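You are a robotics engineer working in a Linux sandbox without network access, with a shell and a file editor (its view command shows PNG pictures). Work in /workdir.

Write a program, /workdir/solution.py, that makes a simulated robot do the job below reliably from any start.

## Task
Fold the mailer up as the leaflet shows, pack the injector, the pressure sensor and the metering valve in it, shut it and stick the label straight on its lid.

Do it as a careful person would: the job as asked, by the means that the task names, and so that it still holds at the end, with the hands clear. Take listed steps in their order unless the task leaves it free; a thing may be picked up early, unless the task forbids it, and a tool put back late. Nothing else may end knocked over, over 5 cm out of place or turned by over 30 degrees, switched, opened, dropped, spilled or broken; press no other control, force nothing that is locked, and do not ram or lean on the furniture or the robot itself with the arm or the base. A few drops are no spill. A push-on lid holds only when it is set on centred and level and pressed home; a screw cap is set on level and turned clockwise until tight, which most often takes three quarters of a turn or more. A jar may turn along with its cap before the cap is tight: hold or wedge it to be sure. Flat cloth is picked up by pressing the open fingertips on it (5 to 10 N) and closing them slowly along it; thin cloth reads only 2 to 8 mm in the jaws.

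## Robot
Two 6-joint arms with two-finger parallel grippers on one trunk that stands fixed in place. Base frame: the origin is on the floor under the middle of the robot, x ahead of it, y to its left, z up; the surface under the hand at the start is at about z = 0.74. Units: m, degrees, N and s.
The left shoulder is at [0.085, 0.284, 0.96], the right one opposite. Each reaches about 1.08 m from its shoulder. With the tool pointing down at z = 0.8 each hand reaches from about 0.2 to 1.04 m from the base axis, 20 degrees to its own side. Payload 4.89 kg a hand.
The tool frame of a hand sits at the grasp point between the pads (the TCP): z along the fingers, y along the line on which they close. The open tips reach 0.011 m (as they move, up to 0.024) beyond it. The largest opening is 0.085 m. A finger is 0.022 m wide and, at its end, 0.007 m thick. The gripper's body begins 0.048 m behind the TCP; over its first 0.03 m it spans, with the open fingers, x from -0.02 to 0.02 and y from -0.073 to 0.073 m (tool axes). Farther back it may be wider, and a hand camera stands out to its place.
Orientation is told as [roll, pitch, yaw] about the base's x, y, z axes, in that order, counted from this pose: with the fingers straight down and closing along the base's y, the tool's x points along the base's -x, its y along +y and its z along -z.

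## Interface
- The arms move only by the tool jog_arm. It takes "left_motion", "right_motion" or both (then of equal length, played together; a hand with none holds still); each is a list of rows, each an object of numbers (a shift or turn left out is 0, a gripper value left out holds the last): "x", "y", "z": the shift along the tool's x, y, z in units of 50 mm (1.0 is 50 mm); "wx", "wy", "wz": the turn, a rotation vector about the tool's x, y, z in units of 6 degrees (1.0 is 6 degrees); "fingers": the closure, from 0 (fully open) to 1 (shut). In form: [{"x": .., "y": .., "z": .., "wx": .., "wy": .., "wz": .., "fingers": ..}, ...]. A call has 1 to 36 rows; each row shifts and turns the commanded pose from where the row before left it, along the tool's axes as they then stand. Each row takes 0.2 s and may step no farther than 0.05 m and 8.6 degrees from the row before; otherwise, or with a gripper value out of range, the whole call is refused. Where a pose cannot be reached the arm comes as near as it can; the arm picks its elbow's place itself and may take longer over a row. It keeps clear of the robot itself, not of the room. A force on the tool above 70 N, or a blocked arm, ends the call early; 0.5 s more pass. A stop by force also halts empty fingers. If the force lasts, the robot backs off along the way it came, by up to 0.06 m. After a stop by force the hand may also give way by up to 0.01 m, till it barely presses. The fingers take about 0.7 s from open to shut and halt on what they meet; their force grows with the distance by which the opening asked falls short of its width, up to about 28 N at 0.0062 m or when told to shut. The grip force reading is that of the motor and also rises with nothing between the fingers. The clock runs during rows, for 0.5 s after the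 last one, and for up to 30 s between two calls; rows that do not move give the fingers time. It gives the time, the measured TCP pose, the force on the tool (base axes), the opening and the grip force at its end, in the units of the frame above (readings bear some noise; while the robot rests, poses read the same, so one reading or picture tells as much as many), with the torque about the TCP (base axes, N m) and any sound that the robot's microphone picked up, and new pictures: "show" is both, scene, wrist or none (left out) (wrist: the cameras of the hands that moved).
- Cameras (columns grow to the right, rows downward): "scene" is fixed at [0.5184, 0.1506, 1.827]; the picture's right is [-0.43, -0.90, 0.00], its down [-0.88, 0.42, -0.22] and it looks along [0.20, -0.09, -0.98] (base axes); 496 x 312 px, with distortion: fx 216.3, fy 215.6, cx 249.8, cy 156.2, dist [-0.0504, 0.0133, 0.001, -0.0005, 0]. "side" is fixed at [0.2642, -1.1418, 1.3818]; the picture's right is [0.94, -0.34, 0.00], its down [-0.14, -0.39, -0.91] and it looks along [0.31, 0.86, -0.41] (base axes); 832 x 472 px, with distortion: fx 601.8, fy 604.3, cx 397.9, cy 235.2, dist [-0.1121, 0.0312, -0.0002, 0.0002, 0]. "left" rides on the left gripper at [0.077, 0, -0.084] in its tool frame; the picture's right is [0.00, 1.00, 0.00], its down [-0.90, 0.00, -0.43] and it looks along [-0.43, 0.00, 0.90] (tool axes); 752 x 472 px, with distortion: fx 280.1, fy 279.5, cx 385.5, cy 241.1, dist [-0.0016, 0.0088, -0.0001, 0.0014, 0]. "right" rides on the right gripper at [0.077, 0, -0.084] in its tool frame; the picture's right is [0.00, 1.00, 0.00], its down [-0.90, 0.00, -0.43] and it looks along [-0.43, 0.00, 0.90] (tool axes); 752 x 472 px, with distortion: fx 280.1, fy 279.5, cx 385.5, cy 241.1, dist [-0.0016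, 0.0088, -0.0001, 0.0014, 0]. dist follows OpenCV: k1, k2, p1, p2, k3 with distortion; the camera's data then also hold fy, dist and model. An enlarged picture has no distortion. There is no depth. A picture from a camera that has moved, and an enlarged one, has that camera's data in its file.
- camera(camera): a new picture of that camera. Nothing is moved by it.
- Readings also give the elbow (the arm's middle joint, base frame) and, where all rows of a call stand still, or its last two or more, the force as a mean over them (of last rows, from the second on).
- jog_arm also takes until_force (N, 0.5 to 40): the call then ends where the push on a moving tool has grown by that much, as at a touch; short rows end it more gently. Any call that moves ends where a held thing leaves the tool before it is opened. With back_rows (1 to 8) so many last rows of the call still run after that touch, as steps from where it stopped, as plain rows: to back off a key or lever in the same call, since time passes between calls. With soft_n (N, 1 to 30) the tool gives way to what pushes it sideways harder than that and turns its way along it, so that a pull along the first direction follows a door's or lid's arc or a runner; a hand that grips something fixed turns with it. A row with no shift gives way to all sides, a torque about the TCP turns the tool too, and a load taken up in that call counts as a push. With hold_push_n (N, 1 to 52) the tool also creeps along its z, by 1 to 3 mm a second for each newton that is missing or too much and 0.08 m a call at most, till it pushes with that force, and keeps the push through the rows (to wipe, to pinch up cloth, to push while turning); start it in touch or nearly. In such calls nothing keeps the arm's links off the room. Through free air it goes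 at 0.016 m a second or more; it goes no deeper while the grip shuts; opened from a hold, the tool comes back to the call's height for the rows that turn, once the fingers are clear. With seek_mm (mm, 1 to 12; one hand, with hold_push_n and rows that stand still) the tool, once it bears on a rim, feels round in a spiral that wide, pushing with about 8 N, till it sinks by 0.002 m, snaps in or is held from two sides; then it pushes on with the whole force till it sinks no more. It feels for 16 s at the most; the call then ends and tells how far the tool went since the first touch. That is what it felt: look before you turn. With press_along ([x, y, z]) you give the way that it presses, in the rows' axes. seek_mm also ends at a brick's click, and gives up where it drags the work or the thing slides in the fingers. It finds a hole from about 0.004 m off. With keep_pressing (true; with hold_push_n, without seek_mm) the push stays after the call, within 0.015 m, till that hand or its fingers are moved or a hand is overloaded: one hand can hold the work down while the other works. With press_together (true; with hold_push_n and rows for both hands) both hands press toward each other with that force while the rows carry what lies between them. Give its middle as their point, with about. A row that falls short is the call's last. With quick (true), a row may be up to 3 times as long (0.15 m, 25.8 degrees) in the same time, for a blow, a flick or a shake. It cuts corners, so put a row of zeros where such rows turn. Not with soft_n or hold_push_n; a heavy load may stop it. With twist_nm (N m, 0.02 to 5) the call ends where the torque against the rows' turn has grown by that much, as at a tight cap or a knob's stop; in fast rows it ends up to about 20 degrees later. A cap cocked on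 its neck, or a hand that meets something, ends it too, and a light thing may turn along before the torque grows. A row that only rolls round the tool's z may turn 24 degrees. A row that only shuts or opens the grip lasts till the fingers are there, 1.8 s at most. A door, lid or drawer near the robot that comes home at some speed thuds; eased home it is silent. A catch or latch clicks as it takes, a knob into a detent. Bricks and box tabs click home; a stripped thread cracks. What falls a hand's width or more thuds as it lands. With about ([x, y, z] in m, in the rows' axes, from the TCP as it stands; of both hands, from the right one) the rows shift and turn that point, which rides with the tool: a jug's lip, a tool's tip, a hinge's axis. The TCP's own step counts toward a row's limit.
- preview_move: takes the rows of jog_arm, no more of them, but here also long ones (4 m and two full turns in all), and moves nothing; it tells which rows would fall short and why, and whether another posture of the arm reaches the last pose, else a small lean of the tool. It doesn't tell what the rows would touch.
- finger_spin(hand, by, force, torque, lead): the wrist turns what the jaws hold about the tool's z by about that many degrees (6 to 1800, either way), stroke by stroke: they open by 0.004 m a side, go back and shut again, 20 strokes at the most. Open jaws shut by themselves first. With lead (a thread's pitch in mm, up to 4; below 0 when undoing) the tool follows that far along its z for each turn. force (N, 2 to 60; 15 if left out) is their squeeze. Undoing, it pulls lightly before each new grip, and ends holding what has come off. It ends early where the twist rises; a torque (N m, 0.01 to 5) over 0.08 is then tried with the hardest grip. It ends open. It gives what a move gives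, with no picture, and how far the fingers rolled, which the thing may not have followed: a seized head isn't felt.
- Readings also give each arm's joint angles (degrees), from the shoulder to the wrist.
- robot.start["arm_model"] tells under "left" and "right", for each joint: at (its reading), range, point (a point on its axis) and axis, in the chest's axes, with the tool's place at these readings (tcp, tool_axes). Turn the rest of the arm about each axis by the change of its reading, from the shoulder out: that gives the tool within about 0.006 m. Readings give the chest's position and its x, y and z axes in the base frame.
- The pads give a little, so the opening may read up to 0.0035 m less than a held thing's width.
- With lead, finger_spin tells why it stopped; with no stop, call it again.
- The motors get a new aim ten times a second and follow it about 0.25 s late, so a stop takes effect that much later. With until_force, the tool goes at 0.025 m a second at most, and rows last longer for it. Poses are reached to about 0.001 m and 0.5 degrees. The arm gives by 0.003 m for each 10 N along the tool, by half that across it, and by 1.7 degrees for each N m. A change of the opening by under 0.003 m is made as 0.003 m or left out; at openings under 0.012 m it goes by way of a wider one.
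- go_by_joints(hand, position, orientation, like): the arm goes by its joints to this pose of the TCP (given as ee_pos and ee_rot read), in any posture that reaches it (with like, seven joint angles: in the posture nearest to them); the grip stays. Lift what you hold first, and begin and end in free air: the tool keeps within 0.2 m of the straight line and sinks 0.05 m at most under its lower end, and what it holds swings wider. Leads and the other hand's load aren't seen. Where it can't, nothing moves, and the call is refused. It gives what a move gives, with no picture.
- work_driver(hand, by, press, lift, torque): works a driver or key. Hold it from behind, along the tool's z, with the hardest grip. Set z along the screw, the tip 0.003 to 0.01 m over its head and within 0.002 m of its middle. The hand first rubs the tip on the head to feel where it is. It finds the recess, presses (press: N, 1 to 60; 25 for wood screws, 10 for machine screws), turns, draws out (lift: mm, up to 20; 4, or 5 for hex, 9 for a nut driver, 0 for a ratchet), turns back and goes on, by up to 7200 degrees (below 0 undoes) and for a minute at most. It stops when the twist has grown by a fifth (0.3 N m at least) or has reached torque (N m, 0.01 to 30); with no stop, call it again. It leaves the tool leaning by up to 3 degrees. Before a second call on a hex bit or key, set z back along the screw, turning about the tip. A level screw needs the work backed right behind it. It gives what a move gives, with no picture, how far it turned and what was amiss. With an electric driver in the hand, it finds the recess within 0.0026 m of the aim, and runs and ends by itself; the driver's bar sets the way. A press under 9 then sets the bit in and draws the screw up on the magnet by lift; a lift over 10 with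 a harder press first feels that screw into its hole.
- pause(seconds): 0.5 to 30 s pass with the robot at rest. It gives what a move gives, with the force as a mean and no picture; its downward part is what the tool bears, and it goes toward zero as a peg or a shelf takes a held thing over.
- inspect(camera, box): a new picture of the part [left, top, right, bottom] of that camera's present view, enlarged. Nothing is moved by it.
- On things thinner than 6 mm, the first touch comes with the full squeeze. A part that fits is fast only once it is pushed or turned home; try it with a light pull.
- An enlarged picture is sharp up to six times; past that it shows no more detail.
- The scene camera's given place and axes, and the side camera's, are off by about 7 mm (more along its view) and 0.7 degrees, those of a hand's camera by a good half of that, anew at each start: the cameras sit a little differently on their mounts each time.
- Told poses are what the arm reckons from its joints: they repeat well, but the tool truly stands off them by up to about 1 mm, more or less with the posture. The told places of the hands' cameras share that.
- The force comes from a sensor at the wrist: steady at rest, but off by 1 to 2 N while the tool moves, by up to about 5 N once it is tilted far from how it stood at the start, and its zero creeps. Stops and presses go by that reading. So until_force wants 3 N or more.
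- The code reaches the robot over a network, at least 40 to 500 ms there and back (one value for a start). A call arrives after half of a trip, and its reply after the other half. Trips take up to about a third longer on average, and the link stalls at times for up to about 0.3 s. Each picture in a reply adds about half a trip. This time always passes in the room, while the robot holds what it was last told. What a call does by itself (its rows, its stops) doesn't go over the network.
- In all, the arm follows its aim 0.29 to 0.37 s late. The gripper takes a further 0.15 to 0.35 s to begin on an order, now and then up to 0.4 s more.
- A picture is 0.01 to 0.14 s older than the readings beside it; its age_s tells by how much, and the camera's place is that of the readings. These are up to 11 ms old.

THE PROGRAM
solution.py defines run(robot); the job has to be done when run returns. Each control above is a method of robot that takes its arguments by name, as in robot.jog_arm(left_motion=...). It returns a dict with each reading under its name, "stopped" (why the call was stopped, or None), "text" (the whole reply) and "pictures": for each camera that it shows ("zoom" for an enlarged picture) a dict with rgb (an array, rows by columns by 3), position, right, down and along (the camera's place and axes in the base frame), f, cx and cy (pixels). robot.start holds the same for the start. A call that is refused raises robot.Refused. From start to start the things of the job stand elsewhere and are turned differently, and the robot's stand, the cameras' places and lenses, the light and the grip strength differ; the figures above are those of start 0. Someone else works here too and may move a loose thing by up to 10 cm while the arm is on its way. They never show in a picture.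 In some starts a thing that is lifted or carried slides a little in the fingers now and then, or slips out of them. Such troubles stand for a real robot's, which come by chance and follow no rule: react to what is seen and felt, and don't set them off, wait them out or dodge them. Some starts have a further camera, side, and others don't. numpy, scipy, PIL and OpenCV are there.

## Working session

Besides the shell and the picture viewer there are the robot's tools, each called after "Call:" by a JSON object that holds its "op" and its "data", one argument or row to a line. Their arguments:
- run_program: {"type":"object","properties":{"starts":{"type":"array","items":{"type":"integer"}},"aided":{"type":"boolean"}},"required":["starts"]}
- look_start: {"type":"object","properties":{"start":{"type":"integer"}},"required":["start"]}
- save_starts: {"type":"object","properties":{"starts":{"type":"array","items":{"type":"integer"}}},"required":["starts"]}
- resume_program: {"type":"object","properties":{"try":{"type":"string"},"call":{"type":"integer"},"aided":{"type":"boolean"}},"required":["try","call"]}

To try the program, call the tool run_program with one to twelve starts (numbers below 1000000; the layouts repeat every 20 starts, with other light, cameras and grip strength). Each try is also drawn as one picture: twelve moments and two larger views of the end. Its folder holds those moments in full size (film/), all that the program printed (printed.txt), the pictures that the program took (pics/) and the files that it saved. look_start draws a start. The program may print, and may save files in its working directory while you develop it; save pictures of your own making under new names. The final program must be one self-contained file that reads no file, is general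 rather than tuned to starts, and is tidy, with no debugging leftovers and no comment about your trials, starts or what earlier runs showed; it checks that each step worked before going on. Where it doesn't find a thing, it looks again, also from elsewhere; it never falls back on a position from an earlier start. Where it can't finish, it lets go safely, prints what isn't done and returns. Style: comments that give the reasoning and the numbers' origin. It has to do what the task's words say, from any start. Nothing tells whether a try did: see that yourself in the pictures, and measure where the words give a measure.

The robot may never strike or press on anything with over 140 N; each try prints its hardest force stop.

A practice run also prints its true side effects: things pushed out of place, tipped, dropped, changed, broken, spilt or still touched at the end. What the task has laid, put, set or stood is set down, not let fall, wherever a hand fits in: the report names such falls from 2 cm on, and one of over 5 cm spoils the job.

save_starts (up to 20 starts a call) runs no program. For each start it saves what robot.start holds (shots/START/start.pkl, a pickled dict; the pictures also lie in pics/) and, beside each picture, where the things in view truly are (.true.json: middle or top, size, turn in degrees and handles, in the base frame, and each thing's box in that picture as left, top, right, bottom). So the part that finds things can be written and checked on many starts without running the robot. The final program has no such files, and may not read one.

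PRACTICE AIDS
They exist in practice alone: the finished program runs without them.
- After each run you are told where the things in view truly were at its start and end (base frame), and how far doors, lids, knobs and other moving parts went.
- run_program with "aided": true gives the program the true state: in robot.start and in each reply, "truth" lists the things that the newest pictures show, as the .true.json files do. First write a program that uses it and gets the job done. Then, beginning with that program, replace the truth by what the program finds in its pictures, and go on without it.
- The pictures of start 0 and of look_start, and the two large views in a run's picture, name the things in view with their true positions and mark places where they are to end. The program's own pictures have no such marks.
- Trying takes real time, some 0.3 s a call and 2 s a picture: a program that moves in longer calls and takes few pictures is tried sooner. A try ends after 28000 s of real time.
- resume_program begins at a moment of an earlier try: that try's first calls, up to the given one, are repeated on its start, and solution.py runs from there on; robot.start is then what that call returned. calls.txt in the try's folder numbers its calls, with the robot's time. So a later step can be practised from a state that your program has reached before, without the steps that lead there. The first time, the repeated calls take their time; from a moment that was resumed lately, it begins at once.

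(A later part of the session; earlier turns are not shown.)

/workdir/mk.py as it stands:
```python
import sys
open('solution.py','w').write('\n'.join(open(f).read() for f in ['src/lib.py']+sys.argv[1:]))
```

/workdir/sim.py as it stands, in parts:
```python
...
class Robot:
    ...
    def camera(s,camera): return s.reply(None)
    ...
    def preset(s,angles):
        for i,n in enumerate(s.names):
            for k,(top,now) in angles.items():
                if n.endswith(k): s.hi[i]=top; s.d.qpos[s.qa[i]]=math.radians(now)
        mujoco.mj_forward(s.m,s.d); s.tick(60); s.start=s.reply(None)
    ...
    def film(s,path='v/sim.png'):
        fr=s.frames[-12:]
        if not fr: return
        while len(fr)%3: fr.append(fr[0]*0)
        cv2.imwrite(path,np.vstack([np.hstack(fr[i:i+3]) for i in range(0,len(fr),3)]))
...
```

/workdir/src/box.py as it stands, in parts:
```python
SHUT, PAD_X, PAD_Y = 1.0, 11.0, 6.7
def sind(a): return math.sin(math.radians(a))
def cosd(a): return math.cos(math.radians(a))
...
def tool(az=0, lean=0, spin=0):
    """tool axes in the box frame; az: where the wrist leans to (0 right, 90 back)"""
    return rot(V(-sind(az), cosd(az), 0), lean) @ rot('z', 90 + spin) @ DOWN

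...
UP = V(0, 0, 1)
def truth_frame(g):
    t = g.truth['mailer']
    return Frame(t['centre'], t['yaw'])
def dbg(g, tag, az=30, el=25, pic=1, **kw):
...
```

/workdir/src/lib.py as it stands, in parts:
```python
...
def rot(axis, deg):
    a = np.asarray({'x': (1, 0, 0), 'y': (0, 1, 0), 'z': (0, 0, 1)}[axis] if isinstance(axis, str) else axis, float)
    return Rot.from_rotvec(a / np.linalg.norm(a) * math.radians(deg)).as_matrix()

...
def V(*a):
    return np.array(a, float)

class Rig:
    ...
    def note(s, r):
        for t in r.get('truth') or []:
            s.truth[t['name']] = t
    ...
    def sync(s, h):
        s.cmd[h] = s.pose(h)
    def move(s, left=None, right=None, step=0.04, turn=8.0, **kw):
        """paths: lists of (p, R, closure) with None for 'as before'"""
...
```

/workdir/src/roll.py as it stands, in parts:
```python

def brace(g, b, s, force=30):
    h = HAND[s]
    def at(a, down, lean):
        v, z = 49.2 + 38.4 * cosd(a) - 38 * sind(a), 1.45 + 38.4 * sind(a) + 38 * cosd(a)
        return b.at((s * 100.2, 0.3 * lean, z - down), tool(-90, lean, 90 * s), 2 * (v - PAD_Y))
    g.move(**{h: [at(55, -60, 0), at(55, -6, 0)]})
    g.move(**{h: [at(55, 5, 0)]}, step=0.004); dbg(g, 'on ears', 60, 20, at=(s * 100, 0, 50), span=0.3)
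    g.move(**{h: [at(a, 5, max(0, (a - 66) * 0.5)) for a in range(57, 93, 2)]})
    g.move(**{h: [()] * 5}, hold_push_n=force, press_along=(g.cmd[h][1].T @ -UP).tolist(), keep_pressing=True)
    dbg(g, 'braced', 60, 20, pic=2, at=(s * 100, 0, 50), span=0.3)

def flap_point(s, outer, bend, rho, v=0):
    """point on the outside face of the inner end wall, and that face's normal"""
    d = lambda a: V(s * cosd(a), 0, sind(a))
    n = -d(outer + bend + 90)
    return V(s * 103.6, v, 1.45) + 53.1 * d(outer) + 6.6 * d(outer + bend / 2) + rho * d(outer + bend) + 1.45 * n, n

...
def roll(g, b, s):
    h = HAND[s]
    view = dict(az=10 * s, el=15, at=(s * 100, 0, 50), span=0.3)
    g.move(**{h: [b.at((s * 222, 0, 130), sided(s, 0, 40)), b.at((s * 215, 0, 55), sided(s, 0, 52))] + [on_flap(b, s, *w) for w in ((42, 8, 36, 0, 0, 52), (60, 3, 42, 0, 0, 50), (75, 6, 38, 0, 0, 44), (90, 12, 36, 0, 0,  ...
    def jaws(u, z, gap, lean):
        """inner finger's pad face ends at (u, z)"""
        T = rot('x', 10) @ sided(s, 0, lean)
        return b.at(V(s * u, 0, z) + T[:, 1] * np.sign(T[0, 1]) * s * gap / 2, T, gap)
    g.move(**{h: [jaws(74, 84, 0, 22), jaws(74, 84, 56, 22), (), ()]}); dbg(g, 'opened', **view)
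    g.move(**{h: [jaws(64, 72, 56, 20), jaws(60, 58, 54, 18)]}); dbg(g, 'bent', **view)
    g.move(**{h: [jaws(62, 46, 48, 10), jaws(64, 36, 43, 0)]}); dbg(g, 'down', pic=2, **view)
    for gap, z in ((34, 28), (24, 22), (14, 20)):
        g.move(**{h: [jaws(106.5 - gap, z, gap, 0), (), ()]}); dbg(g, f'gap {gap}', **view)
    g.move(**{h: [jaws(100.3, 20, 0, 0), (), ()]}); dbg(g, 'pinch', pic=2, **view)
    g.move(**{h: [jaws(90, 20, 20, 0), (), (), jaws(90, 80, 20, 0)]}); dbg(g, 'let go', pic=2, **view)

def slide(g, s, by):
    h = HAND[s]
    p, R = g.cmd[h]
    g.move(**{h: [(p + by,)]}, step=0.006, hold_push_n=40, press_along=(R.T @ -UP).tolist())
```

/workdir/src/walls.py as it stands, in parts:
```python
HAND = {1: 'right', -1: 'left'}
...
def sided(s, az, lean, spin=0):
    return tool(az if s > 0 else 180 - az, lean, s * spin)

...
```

View /workdir/v/sheet.png

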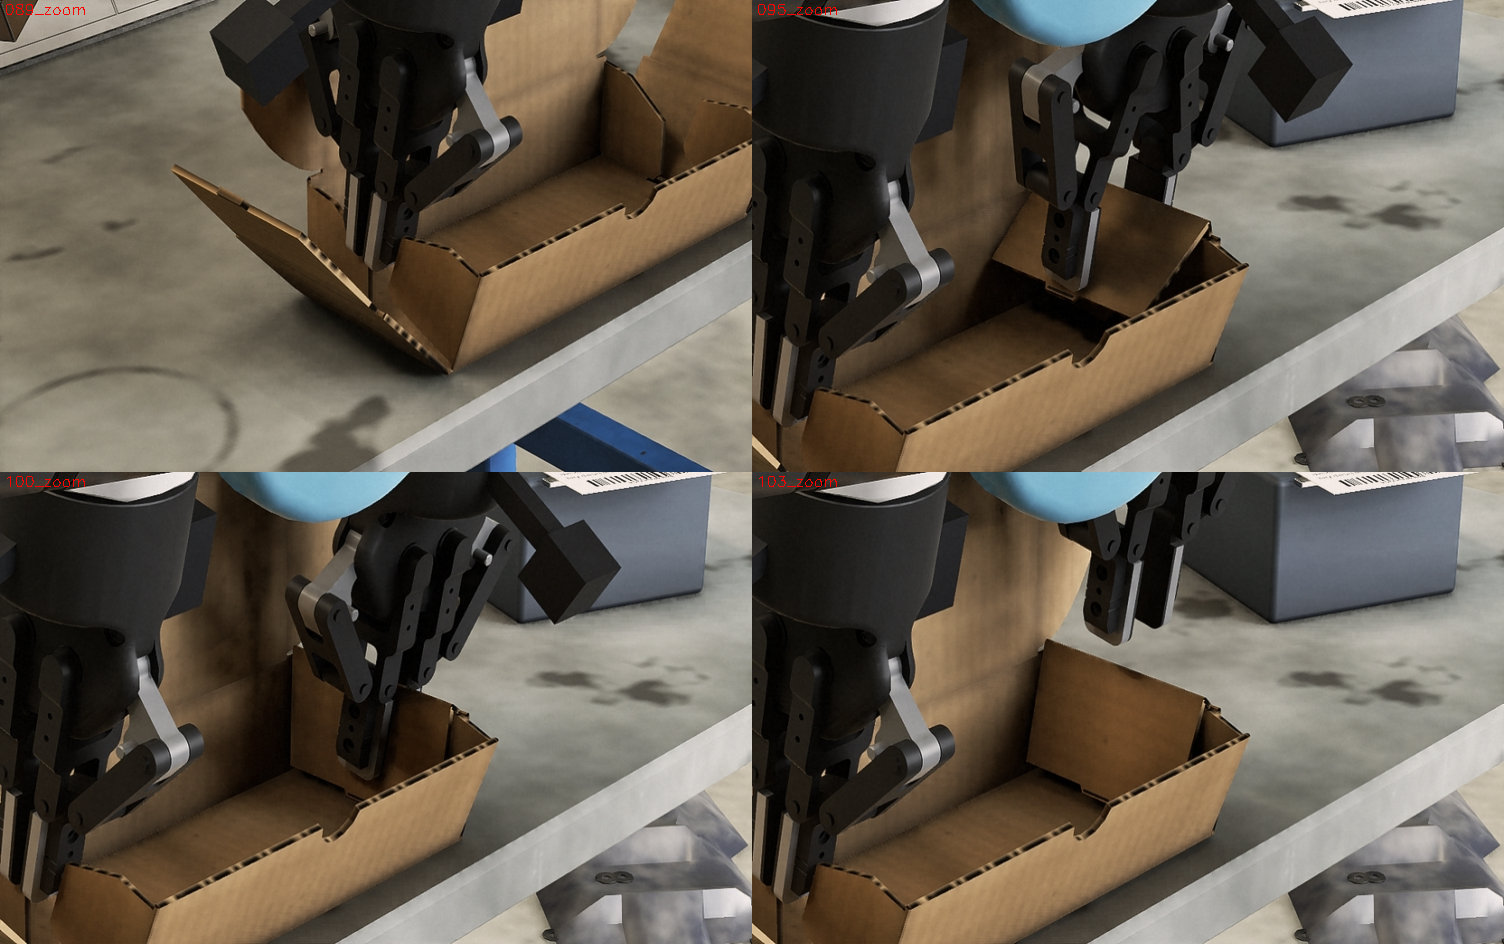

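```bash
cd /workdir
python3 - <<'E'
s=open('src/roll.py').read()
i,j=s.index('def brace('),s.index('def flap_point')
s=s[:i]+'''def press(g, h, force, rows=5, **kw):
    g.move(**{h: [()] * rows}, hold_push_n=force, press_along=(g.cmd[h][1].T @ -UP).tolist(), **kw)

def brace(g, b, s, force=30):
    h = HAND[s]
    def at(a, down):
        lean = max(0, (a - 69) * 0.42)
        v, z = 49.2 + 42.8 * cosd(a) - 31 * sind(a), 1.45 + 42.8 * sind(a) + 31 * cosd(a)
        return b.at((s * 100.2, 0.4 * lean, z - down), tool(-90, lean, 90 * s), 2 * (v - PAD_Y))
    g.move(**{h: [at(56, -60), at(56, -6)]})
    g.move(**{h: [at(56, 5)]}, step=0.004)
    press(g, h, 24); dbg(g, 'on ears', 60, 20, at=(s * 100, 0, 50), span=0.3)
    for a in range(62, 93, 6):
        g.move(**{h: [at(a, 5)]}); dbg(g, f'a {a}', pic=0)
    press(g, h, force, keep_pressing=True)
    dbg(g, 'braced', 60, 20, pic=2, at=(s * 100, 0, 50), span=0.3)

'''+s[j:]
open('src/roll.py','w').write(s)
E
cat > src/r4.py <<'E'

def run(robot):
    if 'SIM' in globals(): robot.preset({'front wall': (130, 54), 'back wall': (146, 66), 'ear': (172, 88), 'outer wall': (104, 50)})
    g = Rig(robot)
    g.note(robot.camera(camera='scene'))
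    brace(g, truth_frame(g), -1)
    roll(g, truth_frame(g), 1)
E
python3 mk.py src/box.py src/walls.py src/roll.py src/r4.py; python3 sim.py - "edge=0.603,o=(0.67,-0.03),yaw=-90" | head -22
```

```text
[on ears] t=6 fw=57 bw=65 rfe=87 rbe=87 row=48 lfe=87 lbe=87 low=49 (0.670 -0.030 -89.9 t0) L F[1, 0, 24] e4 g82 R F[0, 0, 0] e0 g85
       Lpad>lfe 12.3, Lpad>lbe 12.4
[a 62] t=7 fw=63 bw=71 rfe=87 rbe=87 row=48 lfe=87 lbe=87 low=49 (0.670 -0.030 -89.9 t0) L F[0, 0, 24] e4 g70 R F[0, 0, 0] e0 g85
       Lpad>lfe 13.8, Lpad>lbe 15.3
[a 68] t=8 fw=68 bw=76 rfe=87 rbe=87 row=48 lfe=86 lbe=87 low=49 (0.670 -0.030 -89.8 t0) L F[0, 0, 24] e4 g59 R F[0, 0, 0] e0 g85
       Lpad>lfe 11.9, Lpad>lbe 14.8
[a 74] t=8 fw=77 bw=80 rfe=87 rbe=87 row=48 lfe=85 lbe=85 low=49 (0.668 -0.031 -90.2 t0) L F[2, 1, 24] e4 g48 R F[0, 0, 0] e0 g85
       Lpad>lfe 18.7, Lpad>lbe 10.7
[a 80] t=9 fw=85 bw=83 rfe=87 rbe=87 row=47 lfe=85 lbe=84 low=48 (0.668 -0.031 -90.2 t0) L F[2, 1, 23] e4 g38 R F[0, 0, 0] e0 g85
       Lpad>lfe 16.0, Lpad>lbe 11.5, Ldriver>lid 0.7
[a 86] t=10 fw=88 bw=87 lid=-2 rfe=87 rbe=87 row=47 lfe=85 lbe=84 low=48 (0.668 -0.031 -90.1 t0) L F[1, 0, 23] e4 g28 R F[0, 0, 0] e0 g85
       Lpad>lfe 11.8, Ldriver>lid 1.0, Lpad>lbe 14.0
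[a 92] t=10 fw=89 bw=89 lid=-3 rfe=87 rbe=87 row=47 lfe=85 lbe=85 low=47 (0.669 -0.031 -90.1 t0) L F[2, -1, 24] e4 g19 R F[0, 0, 0] e0 g85
       Lpad>lfe 13.0, Ldriver>lid 1.1, Lpad>lbe 15.2
[braced] t=12 fw=90 bw=89 lid=-2 rfe=87 rbe=87 row=47 lfe=85 lbe=85 low=46 (0.669 -0.031 -90.1 t0) L F[3, 0, 30] e4 g18 R F[0, 0, 0] e0 g85
       Lpad>lfe 18.9, Ldriver>lid 0.9, Lpad>lbe 17.9
[up] t=16 fw=91 bw=88 rfe=90 rbe=90 row=91 rwt=28 riw=12 lfe=86 lbe=84 low=46 (0.669 -0.031 -90.2 t0) L F[3, 0, 30] e3 g18 R F[0, -1, 1] e1 g-2
       Lpad>lfe 19.9, Ldriver>lid 0.7, Lpad>lbe 18.9, Rfollower>riw 0.3, Rpad>riw 1.2
[opened] t=17 fw=91 bw=88 rfe=90 rbe=90 row=91 rwt=38 riw=14 lfe=87 lbe=84 low=45 (0.669 -0.031 -90.2 t0) L F[3, 0, 30] e3 g18 R F[0, -1, 1] e0 g56
       Lpad>lfe 19.9, Lpad>lbe 19.4, Rpad>riw 2.9
[bent] t=18 fw=91 bw=88 rfe=90 rbe=90 row=89 rwt=73 riw=19 lfe=87 lbe=84 low=45 (0.669 -0.031 -90.2 t0) L F[2, 0, 30] e3 g18 R F[0, 0, 2] e1 g54
       Lpad>lfe 19.2, Lpad>lbe 20.0, Rpad>riw 2.5, Ldriver>lid 0.6
```

```bash
cd /workdir; sed -i 's/for a in range(62, 93, 6):/for a in (62, 68, 74, 80, 86, 91, 96):/; s/lean = max(0, (a - 69) \* 0.42)/lean = min(10, max(0, (a - 69) * 0.45))/' src/roll.py; python3 mk.py src/box.py src/walls.py src/roll.py src/r4.py; python3 sim.py - "edge=0.603,o=(0.67,-0.03),yaw=-90" | grep -A1 "braced\|click"
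```

```text
[braced] t=13 fw=91 bw=91 lid=-4 rfe=87 rbe=87 row=47 lfe=86 lbe=87 low=45 (0.670 -0.031 -90.1 t0) L F[3, -1, 30] e4 g12 R F[0, 0, 0] e0 g85
       Lpad>lfe 20.0, Ldriver>lid 1.2, Lpad>lbe 18.5
--
   >> ['sound: a click']
[pinch] t=24 fw=91 bw=89 rfe=89 rbe=89 row=90 rwt=87 riw=93 lfe=88 lbe=86 low=45 (0.671 -0.030 -89.9 t0) L F[2, 0, 30] e4 g12 R F[0, 1, 0] e0 g9
```

Call:
{"op": "resume_program", "data": {
  "try": "020_start14",
  "call": 58,
  "aided": true
}}

```text
start 14: the program ran to its end; ended at 179 s after 26 calls; force stops 0; side effects: wp box left back ear is still touched; wp box left front ear is still touched; picture: runs/021_start14/film.png
truly, at the start (base frame, m): mailer middle [0.715, -0.007, 0.741], turned -85.0 degrees; injector middle [0.649, 0.325, 0.75], turned -84.0 degrees; mailer inside top [0.719, -0.007, 0.743], turned -85.0 degrees; pressure sensor middle [0.802, 0.307, 0.752], turned -74.0 degrees; metering valve middle [0.89, 0.216, 0.751], turned -115.0 degrees; label middle [0.722, -0.403, 0.816], turned -114.0 degrees; mailer right front ear middle [0.651, -0.134, 0.741], turned to -0.0 degrees (shut 90.0, open 0.0); mailer right inner wall middle [0.73, -0.195, 0.741], turned to 0.0 degrees (shut 90.0, open 0.0); mailer right wall top middle [0.728, -0.167, 0.741], turned to 0.0 degrees (shut 90.0, open 0.0); mailer right outer wall middle [0.725, -0.137, 0.741], turned to -0.0 degrees (shut 90.0, open 0.0); mailer front wall middle [0.64, -0.013, 0.741], turned to 0.0 degrees (shut 90.0, open 0.0); mailer right back ear middle [0.798, -0.122, 0.741], turned to 0.0 degrees (shut 90.0, open 0.0); label feeder middle [0.77, -0.424, 0.777], turned -114.0 degrees; mailer left inner wall middle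 [0.7, 0.181, 0.741], turned to 0.0 degrees (shut 90.0, open 0.0); mailer left wall top middle [0.702, 0.152, 0.741], turned to -0.0 degrees (shut 90.0, open 0.0); mailer left outer wall middle [0.704, 0.122, 0.741], turned to -0.0 degrees (shut 90.0, open 0.0)
truly, at the end (base frame, m): mailer middle [0.67, -0.03, 0.742], turned -91.0 degrees; injector middle [0.649, 0.325, 0.75], turned -84.0 degrees; mailer inside top [0.674, -0.03, 0.744], turned -91.0 degrees; pressure sensor middle [0.802, 0.307, 0.752], turned -74.0 degrees; metering valve middle [0.89, 0.216, 0.751], turned -115.0 degrees; label middle [0.722, -0.403, 0.816], turned -114.0 degrees; mailer left back ear middle [0.7, 0.07, 0.767], turned to 88.9 degrees (shut 90.0, open 0.0); mailer right inner wall middle [0.669, -0.141, 0.804], turned to 60.1 degrees (shut 90.0, open 0.0); mailer left front ear middle [0.644, 0.069, 0.766], turned to 91.8 degrees (shut 90.0, open 0.0); mailer left outer wall middle [0.672, 0.091, 0.761], turned to 47.8 degrees (shut 90.0, open 0.0); mailer left wall top middle [0.672, 0.111, 0.783], turned to 1.2 degrees (shut 90.0, open 0.0); mailer right lid wing middle [0.721, -0.141, 0.843], turned to 0.0 degrees (shut 90.0, open 0.0); mailer left inner wall middle [0.672, 0.13, 0.805], turned to 1.3 degrees (shut 90.0, open 0.0); mailer right wall top middle [0.669, -0.165, 0.789], turned to 39.5 degrees (shut 90.0, open 0.0); mailer left lid wing middle [0.724, 0.081, 0.842], turned to -1.4 degrees (shut 90.0, open 0.0); mailer right front ear middle [0.642, -0.13, 0.767], turned to 88.9 degrees (shut 90.0, open 0.0)
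truly, parts that move: mailer right front ear turns from 90 (shut) to 0 (open) degrees: -0 at the start, -0 to 114.5 on the way, 88.9 at the end; mailer right inner wall turns from 90 (shut) to 0 (open) degrees: 0 at the start, 0 to 111.2 on the way, 60.1 at the end; mailer right wall top turns from 90 (shut) to 0 (open) degrees: 0 at the start, 0 to 70.7 on the way, 39.5 at the end; mailer right outer wall turns from 90 (shut) to 0 (open) degrees: -0 at the start, -0 to 103.5 on the way, 90 at the end; mailer front wall turns from 90 (shut) to 0 (open) degrees: 0 at the start, 0 to 93 on the way, 93 at the end; mailer right back ear turns from 90 (shut) to 0 (open) degrees: 0 at the start, 0 to 120.7 on the way, 89.5 at the end; mailer left inner wall turns from 90 (shut) to 0 (open) degrees: 0 at the start, 0 to 11.6 on the way, 1.3 at the end; mailer left wall top turns from 90 (shut) to 0 (open) degrees: -0 at the start, -0 to 13.5 on the way, 1.2 at the end
[on ears] t=148 low=48 lbe=88 lfe=90 llw=-2 bw=73 fw=75 lid=-6 (0.670 -0.030 -91.0 t0) L F[1, -1, 12] e7 g87 R F[-1, 0, 0] e0 g0
[a 62] t=149 lbe=88 low=48 lfe=90 llw=-2 bw=76 fw=80 lid=-4 (0.670 -0.030 -91.0 t0) L F[1, 1, 12] e7 g76 R F[-1, 0, 0] e0 g0
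[a 68] t=150 lbe=88 low=48 lfe=91 llw=-2 bw=80 fw=85 lid=-5 (0.670 -0.030 -91.0 t0) L F[0, -1, 13] e7 g63 R F[-1, 0, 0] e0 g0
[a 74] t=152 lbe=87 lfe=90 low=48 llw=-2 fw=89 bw=84 lid=-3 (0.670 -0.030 -91.0 t0) L F[0, -2, 9] e8 g53 R F[0, 0, 0] e0 g0
[a 80] t=153 lbe=87 lfe=90 low=48 fw=93 bw=87 lid=-4 (0.670 -0.030 -91.0 t0) L F[0, 1, 8] e8 g43 R F[0, 0, -1] e0 g0
[a 86] t=155 lbe=87 low=48 lfe=90 fw=93 bw=89 lid=-4 (0.670 -0.030 -91.0 t0) L F[0, 1, 9] e9 g33 R F[-1, 0, 0] e0 g0
[a 91] t=157 lbe=87 lfe=90 low=48 fw=93 bw=89 lid=-2 (0.670 -0.030 -91.0 t0) L F[-3, -1, 14] e6 g26 R F[-1, 0, -1] e0 g0
[a 96] t=159 lbe=87 lfe=90 low=48 fw=93 bw=90 (0.670 -0.030 -91.0 t0) L F[-4, 1, 22] e2 g18 R F[0, 0, 0] e1 g0
[braced] t=161 lbe=87 lfe=90 low=48 fw=93 bw=90 lid=-2 (0.670 -0.030 -91.0 t0) L F[-6, 2, 30] e2 g18 R F[-1, 0, 0] e1 g0
[up] t=164 riw=14 lbe=87 lfe=90 low=48 rwt=27 row=90 (0.670 -0.030 -91.0 t0) L F[-6, 2, 29] e2 g18 R F[0, -2, 0] e1 g0
[opened] t=166 riw=11 rwt=39 lbe=87 lfe=90 low=48 row=90 (0.670 -0.030 -91.0 t0) L F[-6, 2, 29] e2 g18 R F[0, -2, 1] e1 g56
[bent] t=168 rwt=69 riw=20 lbe=87 lfe=90 low=48 row=90 rfe=90 rbe=92 (0.670 -0.030 -91.0 t0) L F[-6, 2, 30] e2 g18 R F[-1, -2, 2] e2 g56
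[down] t=169 rwt=71 riw=52 row=90 lbe=88 rfe=90 lfe=91 low=48 rbe=92 (0.670 -0.030 -91.0 t0) L F[-5, 0, 30] e2 g18 R F[-1, 0, 2] e1 g43
[gap 34] t=171 rwt=71 riw=69 row=90 rfe=90 lbe=88 lfe=91 low=48 rbe=92 (0.670 -0.030 -91.0 t0) L F[-5, 0, 30] e2 g18 R F[0, 1, 2] e2 g34
[gap 24] t=172 rwt=71 riw=86 row=90 rfe=90 rbe=92 lbe=88 lfe=91 low=48 (0.670 -0.030 -91.0 t0) L F[-5, 0, 30] e2 g18 R F[-2, 2, 1] e1 g25
[gap 14] t=174 rwt=70 riw=104 row=90 rfe=90 rbe=91 lbe=88 lfe=91 low=48 (0.670 -0.030 -91.0 t0) L F[-5, 0, 30] e2 g18 R F[0, 3, -1] e1 g14
[pinch] t=176 rwt=69 riw=111 row=90 rfe=90 rbe=90 lbe=88 lfe=91 low=48 (0.670 -0.030 -91.0 t0) L F[-5, 0, 31] e2 g18 R F[-2, -2, 1] e1 g9
[let go] t=179 lbe=89 riw=60 lfe=92 low=48 rwt=40 rfe=89 (0.670 -0.030 -91.0 t0) L F[-5, -2, 29] e3 g18 R F[-1, 0, 0] e0 g20
```

```bash
cd /workdir; sed -n 59,90p runs/021_start14/calls.txt | tr '\n' ';'; cat > src/r5.py <<'E'

def run(robot):
    g = Rig(robot)
    g.note(robot.camera(camera='scene'))
    p, R = g.cmd['right']
    for dz in (3, 6, 9, 12):
        g.move(right=[(p - V(0, 0, dz / 1000),)]); dbg(g, f'down {dz}', pic=0)
    dbg(g, 'down', pic=2, at=(100, 0, 40), span=0.25)
    p = g.cmd['right'][0]
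    g.move(right=[(None, None, 0.7), (), (p + V(0, 0, 0.06),)]); dbg(g, 'up', pic=2, at=(100, 0, 40), span=0.25)
E
python3 mk.py src/box.py src/walls.py src/roll.py src/r5.py
```

```text
59 139.0 s camera;60 143.6 s jog_arm;61 145.1 s jog_arm;62 147.8 s jog_arm;63 148.9 s jog_arm;64 149.9 s jog_arm;65 151.6 s jog_arm;66 153.4 s jog_arm;67 155.2 s jog_arm;68 157.0 s jog_arm;69 158.7 s jog_arm;70 160.6 s jog_arm;71 160.7 s camera;72 161.0 s inspect;73 164.5 s jog_arm;74 166.3 s jog_arm;75 167.6 s jog_arm;76 169.0 s jog_arm;77 169.2 s inspect;78 170.7 s jog_arm;79 172.2 s jog_arm;80 173.6 s jog_arm;81 175.5 s jog_arm;82 175.7 s inspect;83 179.0 s jog_arm;84 179.1 s inspect;
```

Call:
{"op": "resume_program", "data": {
  "try": "021_start14",
  "call": 81,
  "aided": true
}}

```text
start 14: the program ran to its end; ended at 185 s after 9 calls; force stops 0; side effects: wp box left back ear is still touched; wp box left front ear is still touched; picture: runs/022_start14/film.png
truly, at the start (base frame, m): mailer middle [0.715, -0.007, 0.741], turned -85.0 degrees; injector middle [0.649, 0.325, 0.75], turned -84.0 degrees; mailer inside top [0.719, -0.007, 0.743], turned -85.0 degrees; pressure sensor middle [0.802, 0.307, 0.752], turned -74.0 degrees; metering valve middle [0.89, 0.216, 0.751], turned -115.0 degrees; label middle [0.722, -0.403, 0.816], turned -114.0 degrees; mailer right front ear middle [0.651, -0.134, 0.741], turned to -0.0 degrees (shut 90.0, open 0.0); mailer right inner wall middle [0.73, -0.195, 0.741], turned to 0.0 degrees (shut 90.0, open 0.0); mailer right wall top middle [0.728, -0.167, 0.741], turned to 0.0 degrees (shut 90.0, open 0.0); mailer right outer wall middle [0.725, -0.137, 0.741], turned to -0.0 degrees (shut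 90.0, open 0.0); mailer front wall middle [0.64, -0.013, 0.741], turned to 0.0 degrees (shut 90.0, open 0.0); mailer right back ear middle [0.798, -0.122, 0.741], turned to 0.0 degrees (shut 90.0, open 0.0); label feeder middle [0.77, -0.424, 0.777], turned -114.0 degrees; mailer left inner wall middle [0.7, 0.181, 0.741], turned to 0.0 degrees (shut 90.0, open 0.0); mailer left wall top middle [0.702, 0.152, 0.741], turned to -0.0 degrees (shut 90.0, open 0.0); mailer left outer wall middle [0.704, 0.122, 0.741], turned to -0.0 degrees (shut 90.0, open 0.0)
truly, at the end (base frame, m): mailer middle [0.67, -0.03, 0.741], turned -91.0 degrees; injector middle [0.649, 0.325, 0.75], turned -84.0 degrees; mailer inside top [0.674, -0.03, 0.743], turned -91.0 degrees; pressure sensor middle [0.802, 0.307, 0.752], turned -74.0 degrees; metering valve middle [0.89, 0.216, 0.751], turned -115.0 degrees; label middle [0.722, -0.403, 0.816], turned -114.0 degrees; mailer right wall top middle [0.669, -0.131, 0.796], turned to 62.9 degrees (shut 90.0, open 0.0); mailer left back ear middle [0.7, 0.07, 0.767], turned to 87.8 degrees (shut 90.0, open 0.0); mailer left front ear middle [0.644, 0.07, 0.766], turned to 90.7 degrees (shut 90.0, open 0.0); mailer left outer wall middle [0.672, 0.091, 0.761], turned to 47.8 degrees (shut 90.0, open 0.0); mailer left wall top middle [0.672, 0.111, 0.783], turned to 1.2 degrees (shut 90.0, open 0.0); mailer right inner wall middle [0.669, -0.121, 0.773], turned to 100.5 degrees (shut 90.0, open 0.0); mailer right lid wing middle [0.721, -0.142, 0.842], turned to 0.0 degrees (shut 90.0, open 0.0); mailer left inner wall middle [0.672, 0.13, 0.806], turned to 1.3 degrees (shut 90.0, open 0.0); mailer right outer wall middle [0.669, -0.134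, 0.768], turned to 89.4 degrees (shut 90.0, open 0.0); mailer right front ear middle [0.642, -0.13, 0.766], turned to 89.4 degrees (shut 90.0, open 0.0)
truly, parts that move: mailer right front ear turns from 90 (shut) to 0 (open) degrees: -0 at the start, -0 to 89.7 on the way, 89.4 at the end; mailer right inner wall turns from 90 (shut) to 0 (open) degrees: 0 at the start, 0 to 111.6 on the way, 100.5 at the end; mailer right wall top turns from 90 (shut) to 0 (open) degrees: 0 at the start, 0 to 70.7 on the way, 62.9 at the end; mailer right outer wall turns from 90 (shut) to 0 (open) degrees: -0 at the start, -0 to 90.4 on the way, 89.4 at the end; mailer front wall turns from 90 (shut) to 0 (open) degrees: 0 at the start, 0 to 93 on the way, 93 at the end; mailer right back ear turns from 90 (shut) to 0 (open) degrees: 0 at the start, 0 to 92 on the way, 89.6 at the end; mailer left inner wall turns from 90 (shut) to 0 (open) degrees: 0 at the start, 0 to 1.3 on the way, 1.3 at the end; mailer left wall top turns from 90 (shut) to 0 (open) degrees: -0 at the start, -0 to 1.2 on the way, 1.2 at the end
[down 3] t=177 rwt=68 riw=112 row=90 rfe=90 rbe=90 lbe=88 lfe=91 low=48 (0.670 -0.030 -91.0 t0) L F[-4, 0, 30] e0 g18 R F[-2, -2, 5] e3 g9
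[down 6] t=178 rwt=68 riw=112 row=90 rfe=90 rbe=90 lbe=88 lfe=91 low=48 (0.670 -0.030 -91.0 t0) L F[-4, 0, 30] e0 g18 R F[-4, -3, 13] e6 g9
[down 9] t=179 rwt=68 riw=112 row=90 rfe=90 rbe=90 lbe=88 lfe=91 low=48 (0.670 -0.030 -91.0 t0) L F[-4, 0, 30] e0 g18 R F[-6, -4, 18] e9 g9
[down 12] t=180 rwt=68 riw=112 row=90 rfe=90 rbe=90 lbe=88 lfe=91 low=48 (0.670 -0.030 -91.0 t0) L F[-3, 0, 29] e0 g18 R F[-7, -5, 24] e12 g9
[down] t=180 rwt=68 riw=112 row=90 rfe=90 rbe=90 lbe=88 lfe=91 low=48 (0.670 -0.030 -91.0 t0) L F[-3, 0, 29] e0 g18 R F[-7, -5, 24] e12 g9
[up] t=184 rwt=63 lbe=88 lfe=91 low=48 riw=101 row=89 (0.670 -0.030 -91.0 t0) L F[-4, 1, 31] e0 g18 R F[-1, 0, 0] e1 g25
```

```bash
cd /workdir
python3 - <<'E'
s=open('src/roll.py').read()
s=s.replace("(75, 6, 38, 0, 0, 44), (90, 12, 36, 0, 0, 34), (92, 40, 38, 0, 0, 25))","(75, 6, 34, 0, 0, 44), (90, 12, 28, 0, 0, 34), (92, 45, 26, 0, 0, 25))")
i,j=s.index("    g.move(**{h: [jaws(74, 84, 0"),s.index("def slide")
s=s[:i]+'''    g.move(**{h: [jaws(88, 77, 0, 22), jaws(88, 77, 35, 22), ()]}); dbg(g, 'opened', **view)
    g.move(**{h: [jaws(80, 66, 35, 18), jaws(75, 56, 35, 10)]}); dbg(g, 'bent', **view)
    g.move(**{h: [jaws(72, 47, 35, 5), jaws(71.5, 35, 35, 0)]}); dbg(g, 'down', **view)
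    for gap, z in ((28, 24), (20, 17), (13, 14)):
        g.move(**{h: [jaws(106.2 - gap, z, gap, 0), ()]}); dbg(g, f'gap {gap}', **view)
    g.move(**{h: [jaws(100.3, 13, 0, 0), (), ()]}); dbg(g, 'pinch', **view)
    g.move(**{h: [jaws(90, 13, 20, 0), (), (), jaws(90, 80, 20, 0)]}); dbg(g, 'let go', pic=2, **view)

'''+s[j:]
open('src/roll.py','w').write(s)
E
python3 mk.py src/box.py src/walls.py src/roll.py src/r4.py; python3 sim.py - "edge=0.603,o=(0.67,-0.03),yaw=-90" | tail -22
cat > src/r5.py <<'E'

def run(robot):
    g = Rig(robot)
    g.note(robot.camera(camera='scene'))
    roll(g, truth_frame(g), 1)
E
python3 mk.py src/box.py src/walls.py src/roll.py src/r5.py
```

```text
[braced] t=13 fw=91 bw=91 lid=-4 rfe=87 rbe=87 row=47 lfe=86 lbe=87 low=45 (0.670 -0.031 -90.1 t0) L F[3, -1, 30] e4 g12 R F[0, 0, 0] e0 g85
       Lpad>lfe 20.0, Ldriver>lid 1.2, Lpad>lbe 18.5
[up] t=16 fw=92 bw=90 lid=-3 rfe=90 rbe=90 row=91 rwt=34 riw=11 lfe=88 lbe=87 low=45 (0.671 -0.030 -90.1 t0) L F[3, 0, 30] e4 g12 R F[0, -1, 1] e1 g-2
       Lpad>lfe 20.4, Ldriver>lid 1.2, Lpad>lbe 19.5, Rfollower>riw 0.4, Rpad>riw 1.6
[opened] t=18 fw=92 bw=90 lid=-2 rfe=90 rbe=90 row=91 rwt=34 riw=10 lfe=88 lbe=87 low=45 (0.670 -0.030 -90.2 t0) L F[2, 0, 30] e4 g12 R F[0, -2, 2] e1 g35
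       Lpad>lfe 20.8, Ldriver>lid 0.8, Lpad>lbe 19.3, Rpad>riw 3.2
[bent] t=18 fw=92 bw=90 lid=-2 rfe=90 rbe=90 row=89 rwt=78 riw=16 lfe=88 lbe=86 low=45 (0.670 -0.030 -90.2 t0) L F[2, 0, 30] e4 g12 R F[0, 1, 4] e2 g35
       Lpad>lfe 20.5, Lpad>lbe 19.2, Rpad>riw 5.6, Ldriver>lid 0.8
[down] t=19 fw=92 bw=90 lid=-2 rfe=90 rbe=90 row=88 rwt=82 riw=51 lfe=88 lbe=86 low=45 (0.670 -0.030 -90.1 t0) L F[2, 0, 30] e4 g12 R F[0, 0, 1] e1 g36
       Lpad>lfe 20.7, Ldriver>lid 0.8, Lpad>lbe 17.2, Rpad>riw 6.1, Rpad>row 2.1
[gap 28] t=20 fw=92 bw=90 lid=-2 rfe=90 rbe=90 row=88 rwt=82 riw=70 lfe=88 lbe=85 low=45 (0.670 -0.031 -90.1 t0) L F[2, 0, 30] e4 g12 R F[0, 0, 0] e0 g28
       Lpad>lfe 19.9, Ldriver>lid 0.6, Lpad>lbe 18.4, Rpad>row 7.3, Rpad>riw 3.2
[gap 20] t=21 fw=92 bw=90 lid=-2 rfe=89 rbe=89 row=89 rwt=81 riw=84 lfe=87 lbe=85 low=45 (0.670 -0.031 -90.0 t0) L F[2, 0, 30] e4 g12 R F[0, 1, 0] e0 g20
       Lpad>lfe 20.7, Lpad>lbe 18.6, Rpad>row 7.0, Rpad>riw 2.7, Ldriver>lid 0.4
[gap 13] t=22 fw=92 bw=90 lid=-2 rfe=89 rbe=89 row=89 rwt=81 riw=94 lfe=87 lbe=85 low=45 (0.671 -0.031 -89.9 t0) L F[2, -1, 30] e4 g12 R F[0, 2, 0] e0 g13
       Lpad>lfe 19.5, Lpad>lbe 16.7, Rpad>row 3.9, Rpad>riw 2.6, Ldriver>lid 0.2
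   >> ['sound: a click']
[pinch] t=23 fw=91 bw=89 lid=-2 rfe=89 rbe=89 row=90 rwt=87 riw=93 lfe=87 lbe=85 low=45 (0.671 -0.031 -89.9 t0) L F[2, 0, 30] e4 g12 R F[0, -1, 2] e1 g9
       Lpad>lfe 22.2, Lpad>lbe 17.2, Rpad>row 15.1, Rpad>riw 26.9, Ldriver>lid 0.3
[let go] t=25 fw=91 bw=89 rfe=89 rbe=89 row=90 rwt=88 riw=92 lfe=87 lbe=85 low=45 (0.671 -0.031 -89.9 t0) L F[2, 0, 30] e4 g12 R F[0, 0, 0] e0 g20
       Lpad>lfe 20.8, Lpad>lbe 18.8, Rpad>row 6.8, Rpad>riw 5.8, Ldriver>lid 0.5
sim 25 s in 4 s
```

Call:
{"op": "resume_program", "data": {
  "try": "021_start14",
  "call": 70,
  "aided": true
}}

```text
start 14: the program ran to its end; ended at 178 s after 12 calls; force stops 0; side effects: wp box left back ear is still touched; wp box right inner is still touched; wp box left front ear is still touched; picture: runs/023_start14/film.png
truly, at the start (base frame, m): mailer middle [0.715, -0.007, 0.741], turned -85.0 degrees; injector middle [0.649, 0.325, 0.75], turned -84.0 degrees; mailer inside top [0.719, -0.007, 0.743], turned -85.0 degrees; pressure sensor middle [0.802, 0.307, 0.752], turned -74.0 degrees; metering valve middle [0.89, 0.216, 0.751], turned -115.0 degrees; label middle [0.722, -0.403, 0.816], turned -114.0 degrees; mailer right front ear middle [0.651, -0.134, 0.741], turned to -0.0 degrees (shut 90.0, open 0.0); mailer right inner wall middle [0.73, -0.195, 0.741], turned to 0.0 degrees (shut 90.0, open 0.0); mailer right wall top middle [0.728, -0.167, 0.741], turned to 0.0 degrees (shut 90.0, open 0.0); mailer right outer wall middle [0.725, -0.137, 0.741], turned to -0.0 degrees (shut 90.0, open 0.0); mailer front wall middle [0.64, -0.013, 0.741], turned to 0.0 degrees (shut 90.0, open 0.0); mailer right back ear middle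 [0.798, -0.122, 0.741], turned to 0.0 degrees (shut 90.0, open 0.0); label feeder middle [0.77, -0.424, 0.777], turned -114.0 degrees; mailer left inner wall middle [0.7, 0.181, 0.741], turned to 0.0 degrees (shut 90.0, open 0.0); mailer left wall top middle [0.702, 0.152, 0.741], turned to -0.0 degrees (shut 90.0, open 0.0); mailer left outer wall middle [0.704, 0.122, 0.741], turned to -0.0 degrees (shut 90.0, open 0.0)
truly, at the end (base frame, m): mailer middle [0.67, -0.03, 0.743], turned -91.0 degrees; injector middle [0.649, 0.325, 0.75], turned -84.0 degrees; mailer inside top [0.674, -0.03, 0.744], turned -91.0 degrees; pressure sensor middle [0.802, 0.307, 0.752], turned -74.0 degrees; metering valve middle [0.89, 0.216, 0.751], turned -115.0 degrees; label middle [0.722, -0.403, 0.816], turned -114.0 degrees; mailer left back ear middle [0.699, 0.07, 0.767], turned to 89.7 degrees (shut 90.0, open 0.0); mailer left front ear middle [0.644, 0.069, 0.766], turned to 92.6 degrees (shut 90.0, open 0.0); mailer left outer wall middle [0.672, 0.091, 0.761], turned to 47.8 degrees (shut 90.0, open 0.0); mailer right wall top middle [0.668, -0.136, 0.798], turned to 82.0 degrees (shut 90.0, open 0.0); mailer left wall top middle [0.672, 0.112, 0.783], turned to 1.2 degrees (shut 90.0, open 0.0); mailer right inner wall middle [0.669, -0.107, 0.796], turned to 19.4 degrees (shut 90.0, open 0.0); mailer right lid wing middle [0.72, -0.141, 0.845], turned to 0.0 degrees (shut 90.0, open 0.0); mailer left inner wall middle [0.672, 0.13, 0.805], turned to 1.3 degrees (shut 90.0, open 0.0); mailer left lid wing middle [0.723, 0.081, 0.842], turned to -1.4 degrees (shut 90.0, open 0.0); mailer right outer wall middle [0.668, -0.136, 0.771], turned to 83.3 degrees (shut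 90.0, open 0.0)
truly, parts that move: mailer right front ear turns from 90 (shut) to 0 (open) degrees: -0 at the start, -0 to 89.8 on the way, 89.1 at the end; mailer right inner wall turns from 90 (shut) to 0 (open) degrees: 0 at the start, 0 to 30.3 on the way, 19.4 at the end; mailer right wall top turns from 90 (shut) to 0 (open) degrees: 0 at the start, 0 to 86.1 on the way, 82 at the end; mailer right outer wall turns from 90 (shut) to 0 (open) degrees: -0 at the start, -0 to 90.4 on the way, 83.3 at the end; mailer front wall turns from 90 (shut) to 0 (open) degrees: 0 at the start, 0 to 93 on the way, 93 at the end; mailer right back ear turns from 90 (shut) to 0 (open) degrees: 0 at the start, 0 to 92 on the way, 90 at the end; mailer left inner wall turns from 90 (shut) to 0 (open) degrees: 0 at the start, 0 to 1.3 on the way, 1.3 at the end; mailer left wall top turns from 90 (shut) to 0 (open) degrees: -0 at the start, -0 to 1.2 on the way, 1.2 at the end
[up] t=164 riw=13 lbe=87 lfe=90 low=48 rwt=31 row=90 (0.670 -0.030 -91.0 t0) L F[-6, 2, 29] e0 g18 R F[1, -2, 1] e1 g0
[opened] t=167 riw=10 rwt=32 lbe=87 lfe=90 low=48 row=90 (0.670 -0.030 -91.0 t0) L F[-6, 2, 29] e0 g18 R F[0, -2, 2] e1 g35
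[bent] t=168 rwt=69 riw=23 lbe=87 lfe=90 low=48 row=90 rfe=90 rbe=92 (0.670 -0.030 -91.0 t0) L F[-5, 2, 29] e0 g18 R F[-2, -1, 4] e2 g36
[down] t=169 rwt=73 riw=20 lbe=87 lfe=90 low=48 row=89 rfe=90 rbe=92 (0.670 -0.030 -91.0 t0) L F[-7, 3, 30] e0 g18 R F[1, -3, 17] e11 g43
[gap 28] t=171 rwt=75 riw=18 row=89 rfe=90 lbe=87 rbe=92 lfe=90 low=48 (0.670 -0.030 -91.0 t0) L F[-6, 2, 29] e0 g18 R F[1, -2, 11] e5 g42
[gap 20] t=172 rwt=74 riw=20 row=89 rfe=90 rbe=92 lbe=87 lfe=90 low=48 (0.670 -0.030 -91.0 t0) L F[-5, 2, 29] e0 g18 R F[2, 8, 21] e11 g43
   >> ['stopped in row 2 (right hand): the held thing left the tool; the commanded pose is now the measured one']
[gap 13] t=174 rwt=76 riw=20 row=87 rfe=90 rbe=92 lbe=87 lfe=90 low=48 (0.670 -0.030 -91.0 t0) L F[-6, 2, 30] e0 g18 R F[-3, 1, 7] e0 g41
   >> ['stopped in row 3 (right hand): the held thing left the tool; the commanded pose is now the measured one']
[pinch] t=176 row=83 rwt=86 riw=30 rfe=89 rbe=90 lbe=88 lfe=90 low=48 (0.670 -0.030 -91.0 t0) L F[-5, 1, 31] e1 g18 R F[-1, 2, 4] e0 g42
   >> ['stopped in row 5 (right hand): the held thing left the tool; the commanded pose is now the measured one']
[let go] t=178 lbe=90 lfe=93 low=48 rwt=83 riw=20 row=83 (0.670 -0.030 -91.0 t1) L F[-5, -2, 29] e2 g18 R F[-1, 0, 0] e0 g30
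```

```bash
cd /workdir; ls runs/023_start14/pics; python3 - <<'E'
import cv2,glob,numpy as np
z=cv2.imread(sorted(glob.glob('runs/023_start14/pics/*zoom.png'))[-1]); f=cv2.imread('runs/023_start14/film.png')
r=f[600:,640:]; r=cv2.resize(r,(752,472))
cv2.imwrite('v/sheet.png',np.hstack([z,r]))
E
```

```text
101_scene.json
101_scene.png
112_side.json
112_side.png
113_zoom.json
113_zoom.pngTraceback (most recent call last):
  File "<stdin>", line 4, in <module>
    return _nx.concatenate(arrs, 1, dtype=dtype, casting=casting)
           ~~~~~~~~~~~~~~~^^^^^^^^^^^^^^^^^^^^^^^^^^^^^^^^^^^^^^^
ValueError: all the input array dimensions except for the concatenation axis must match exactly, but along dimension 0, the array at index 0 has size 474 and the array at index 1 has size 472
```

View /workdir/v/sheet.png

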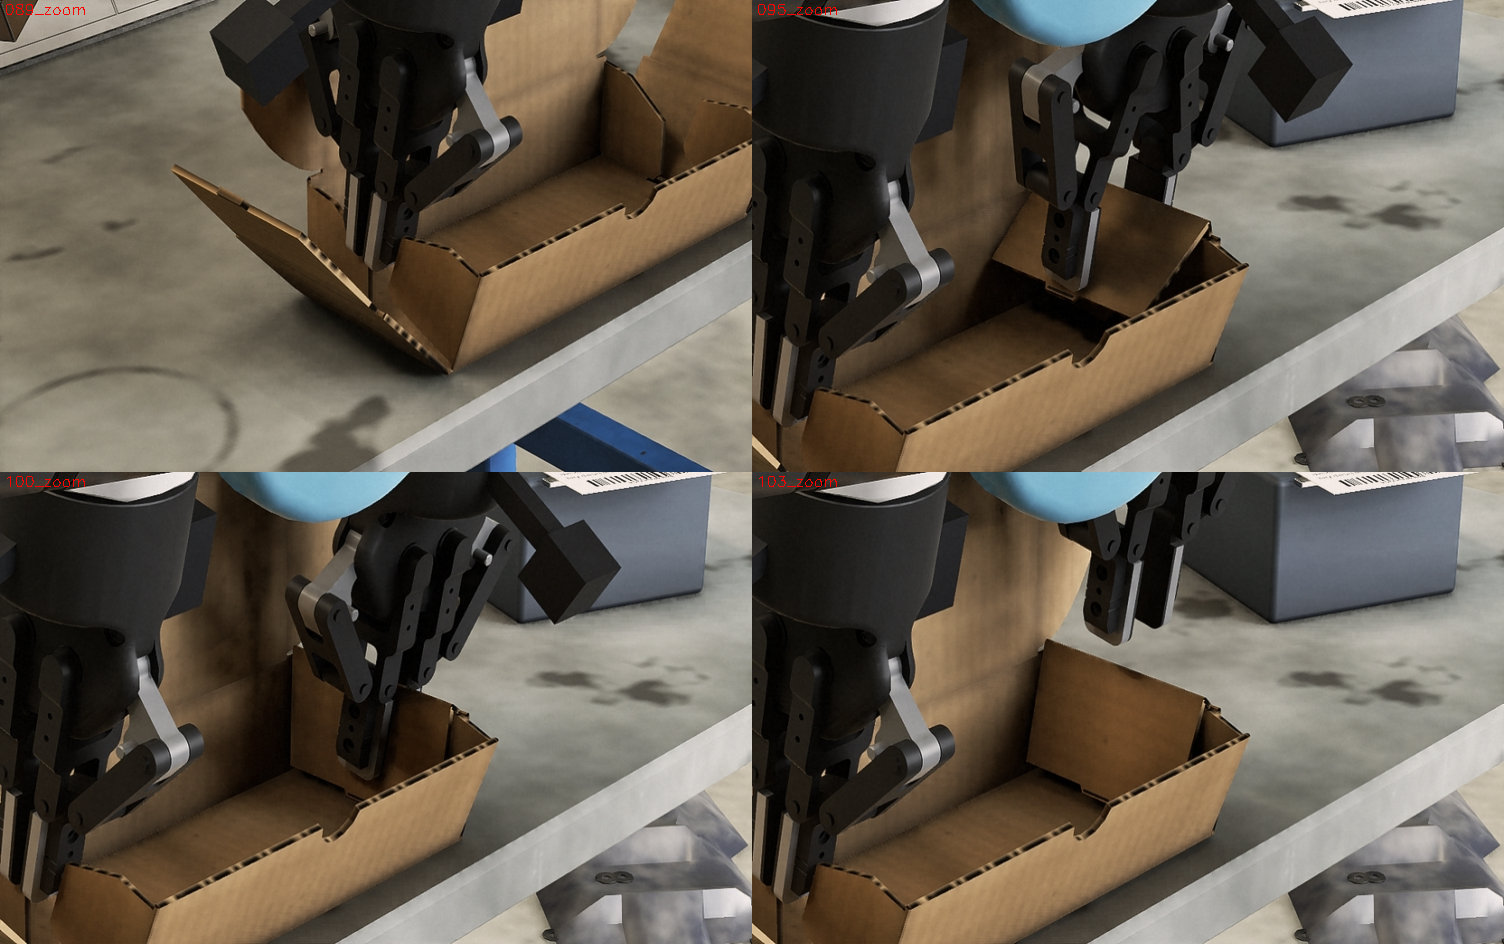

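View /workdir/runs/023_start14/pics/113_zoom.png

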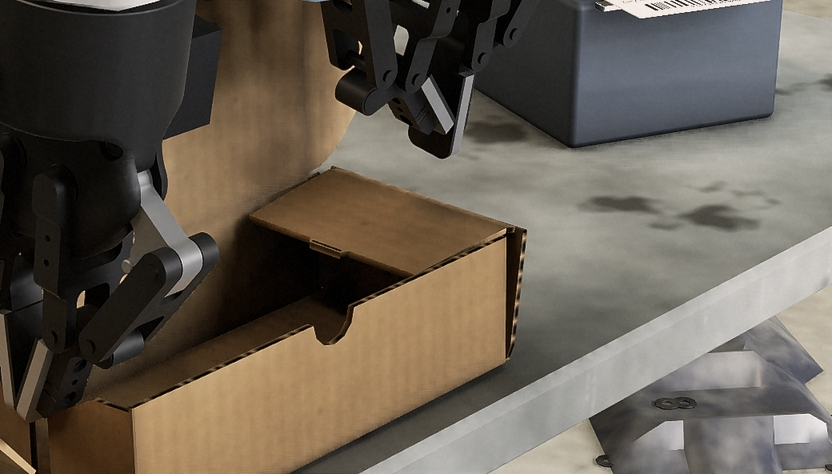

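```bash
cd /workdir
tail -9 runs/022_start14/calls.txt | tr '\n' ';'; cat > src/r5.py <<'E'

def run(robot):
    g = Rig(robot)
    g.note(robot.camera(camera='side'))
    b = truth_frame(g)
    T = rot('x', 10) @ sided(1, 0, 0)
    g.move(right=[b.at((100, 0, 70), T, on=UP), ()]); dbg(g, 'over', pic=0)
    for z in (57, 53, 49, 45):
        g.move(right=[b.at((100, 0, z), T, on=UP)], step=0.004); dbg(g, f'z {z}', pic=0)
    dbg(g, 'pressed', pic=2, at=(100, 0, 40), span=0.16)
    g.sync('left'); p, R = g.cmd['left']
    for dz in (0, 2, 4, 6):
        g.move(left=[(p + V(0, 0, dz / 1000),)]); dbg(g, f'brace up {dz}', pic=0)
    dbg(g, 'end', pic=2, at=(100, 0, 40), span=0.16)
E
python3 mk.py src/box.py src/walls.py src/roll.py src/r5.py
```

```text
82 175.7 s camera;83 176.8 s jog_arm;84 177.8 s jog_arm;85 178.9 s jog_arm;86 179.9 s jog_arm;87 180.1 s camera;88 180.3 s inspect;89 184.4 s jog_arm;90 184.5 s inspect;
```

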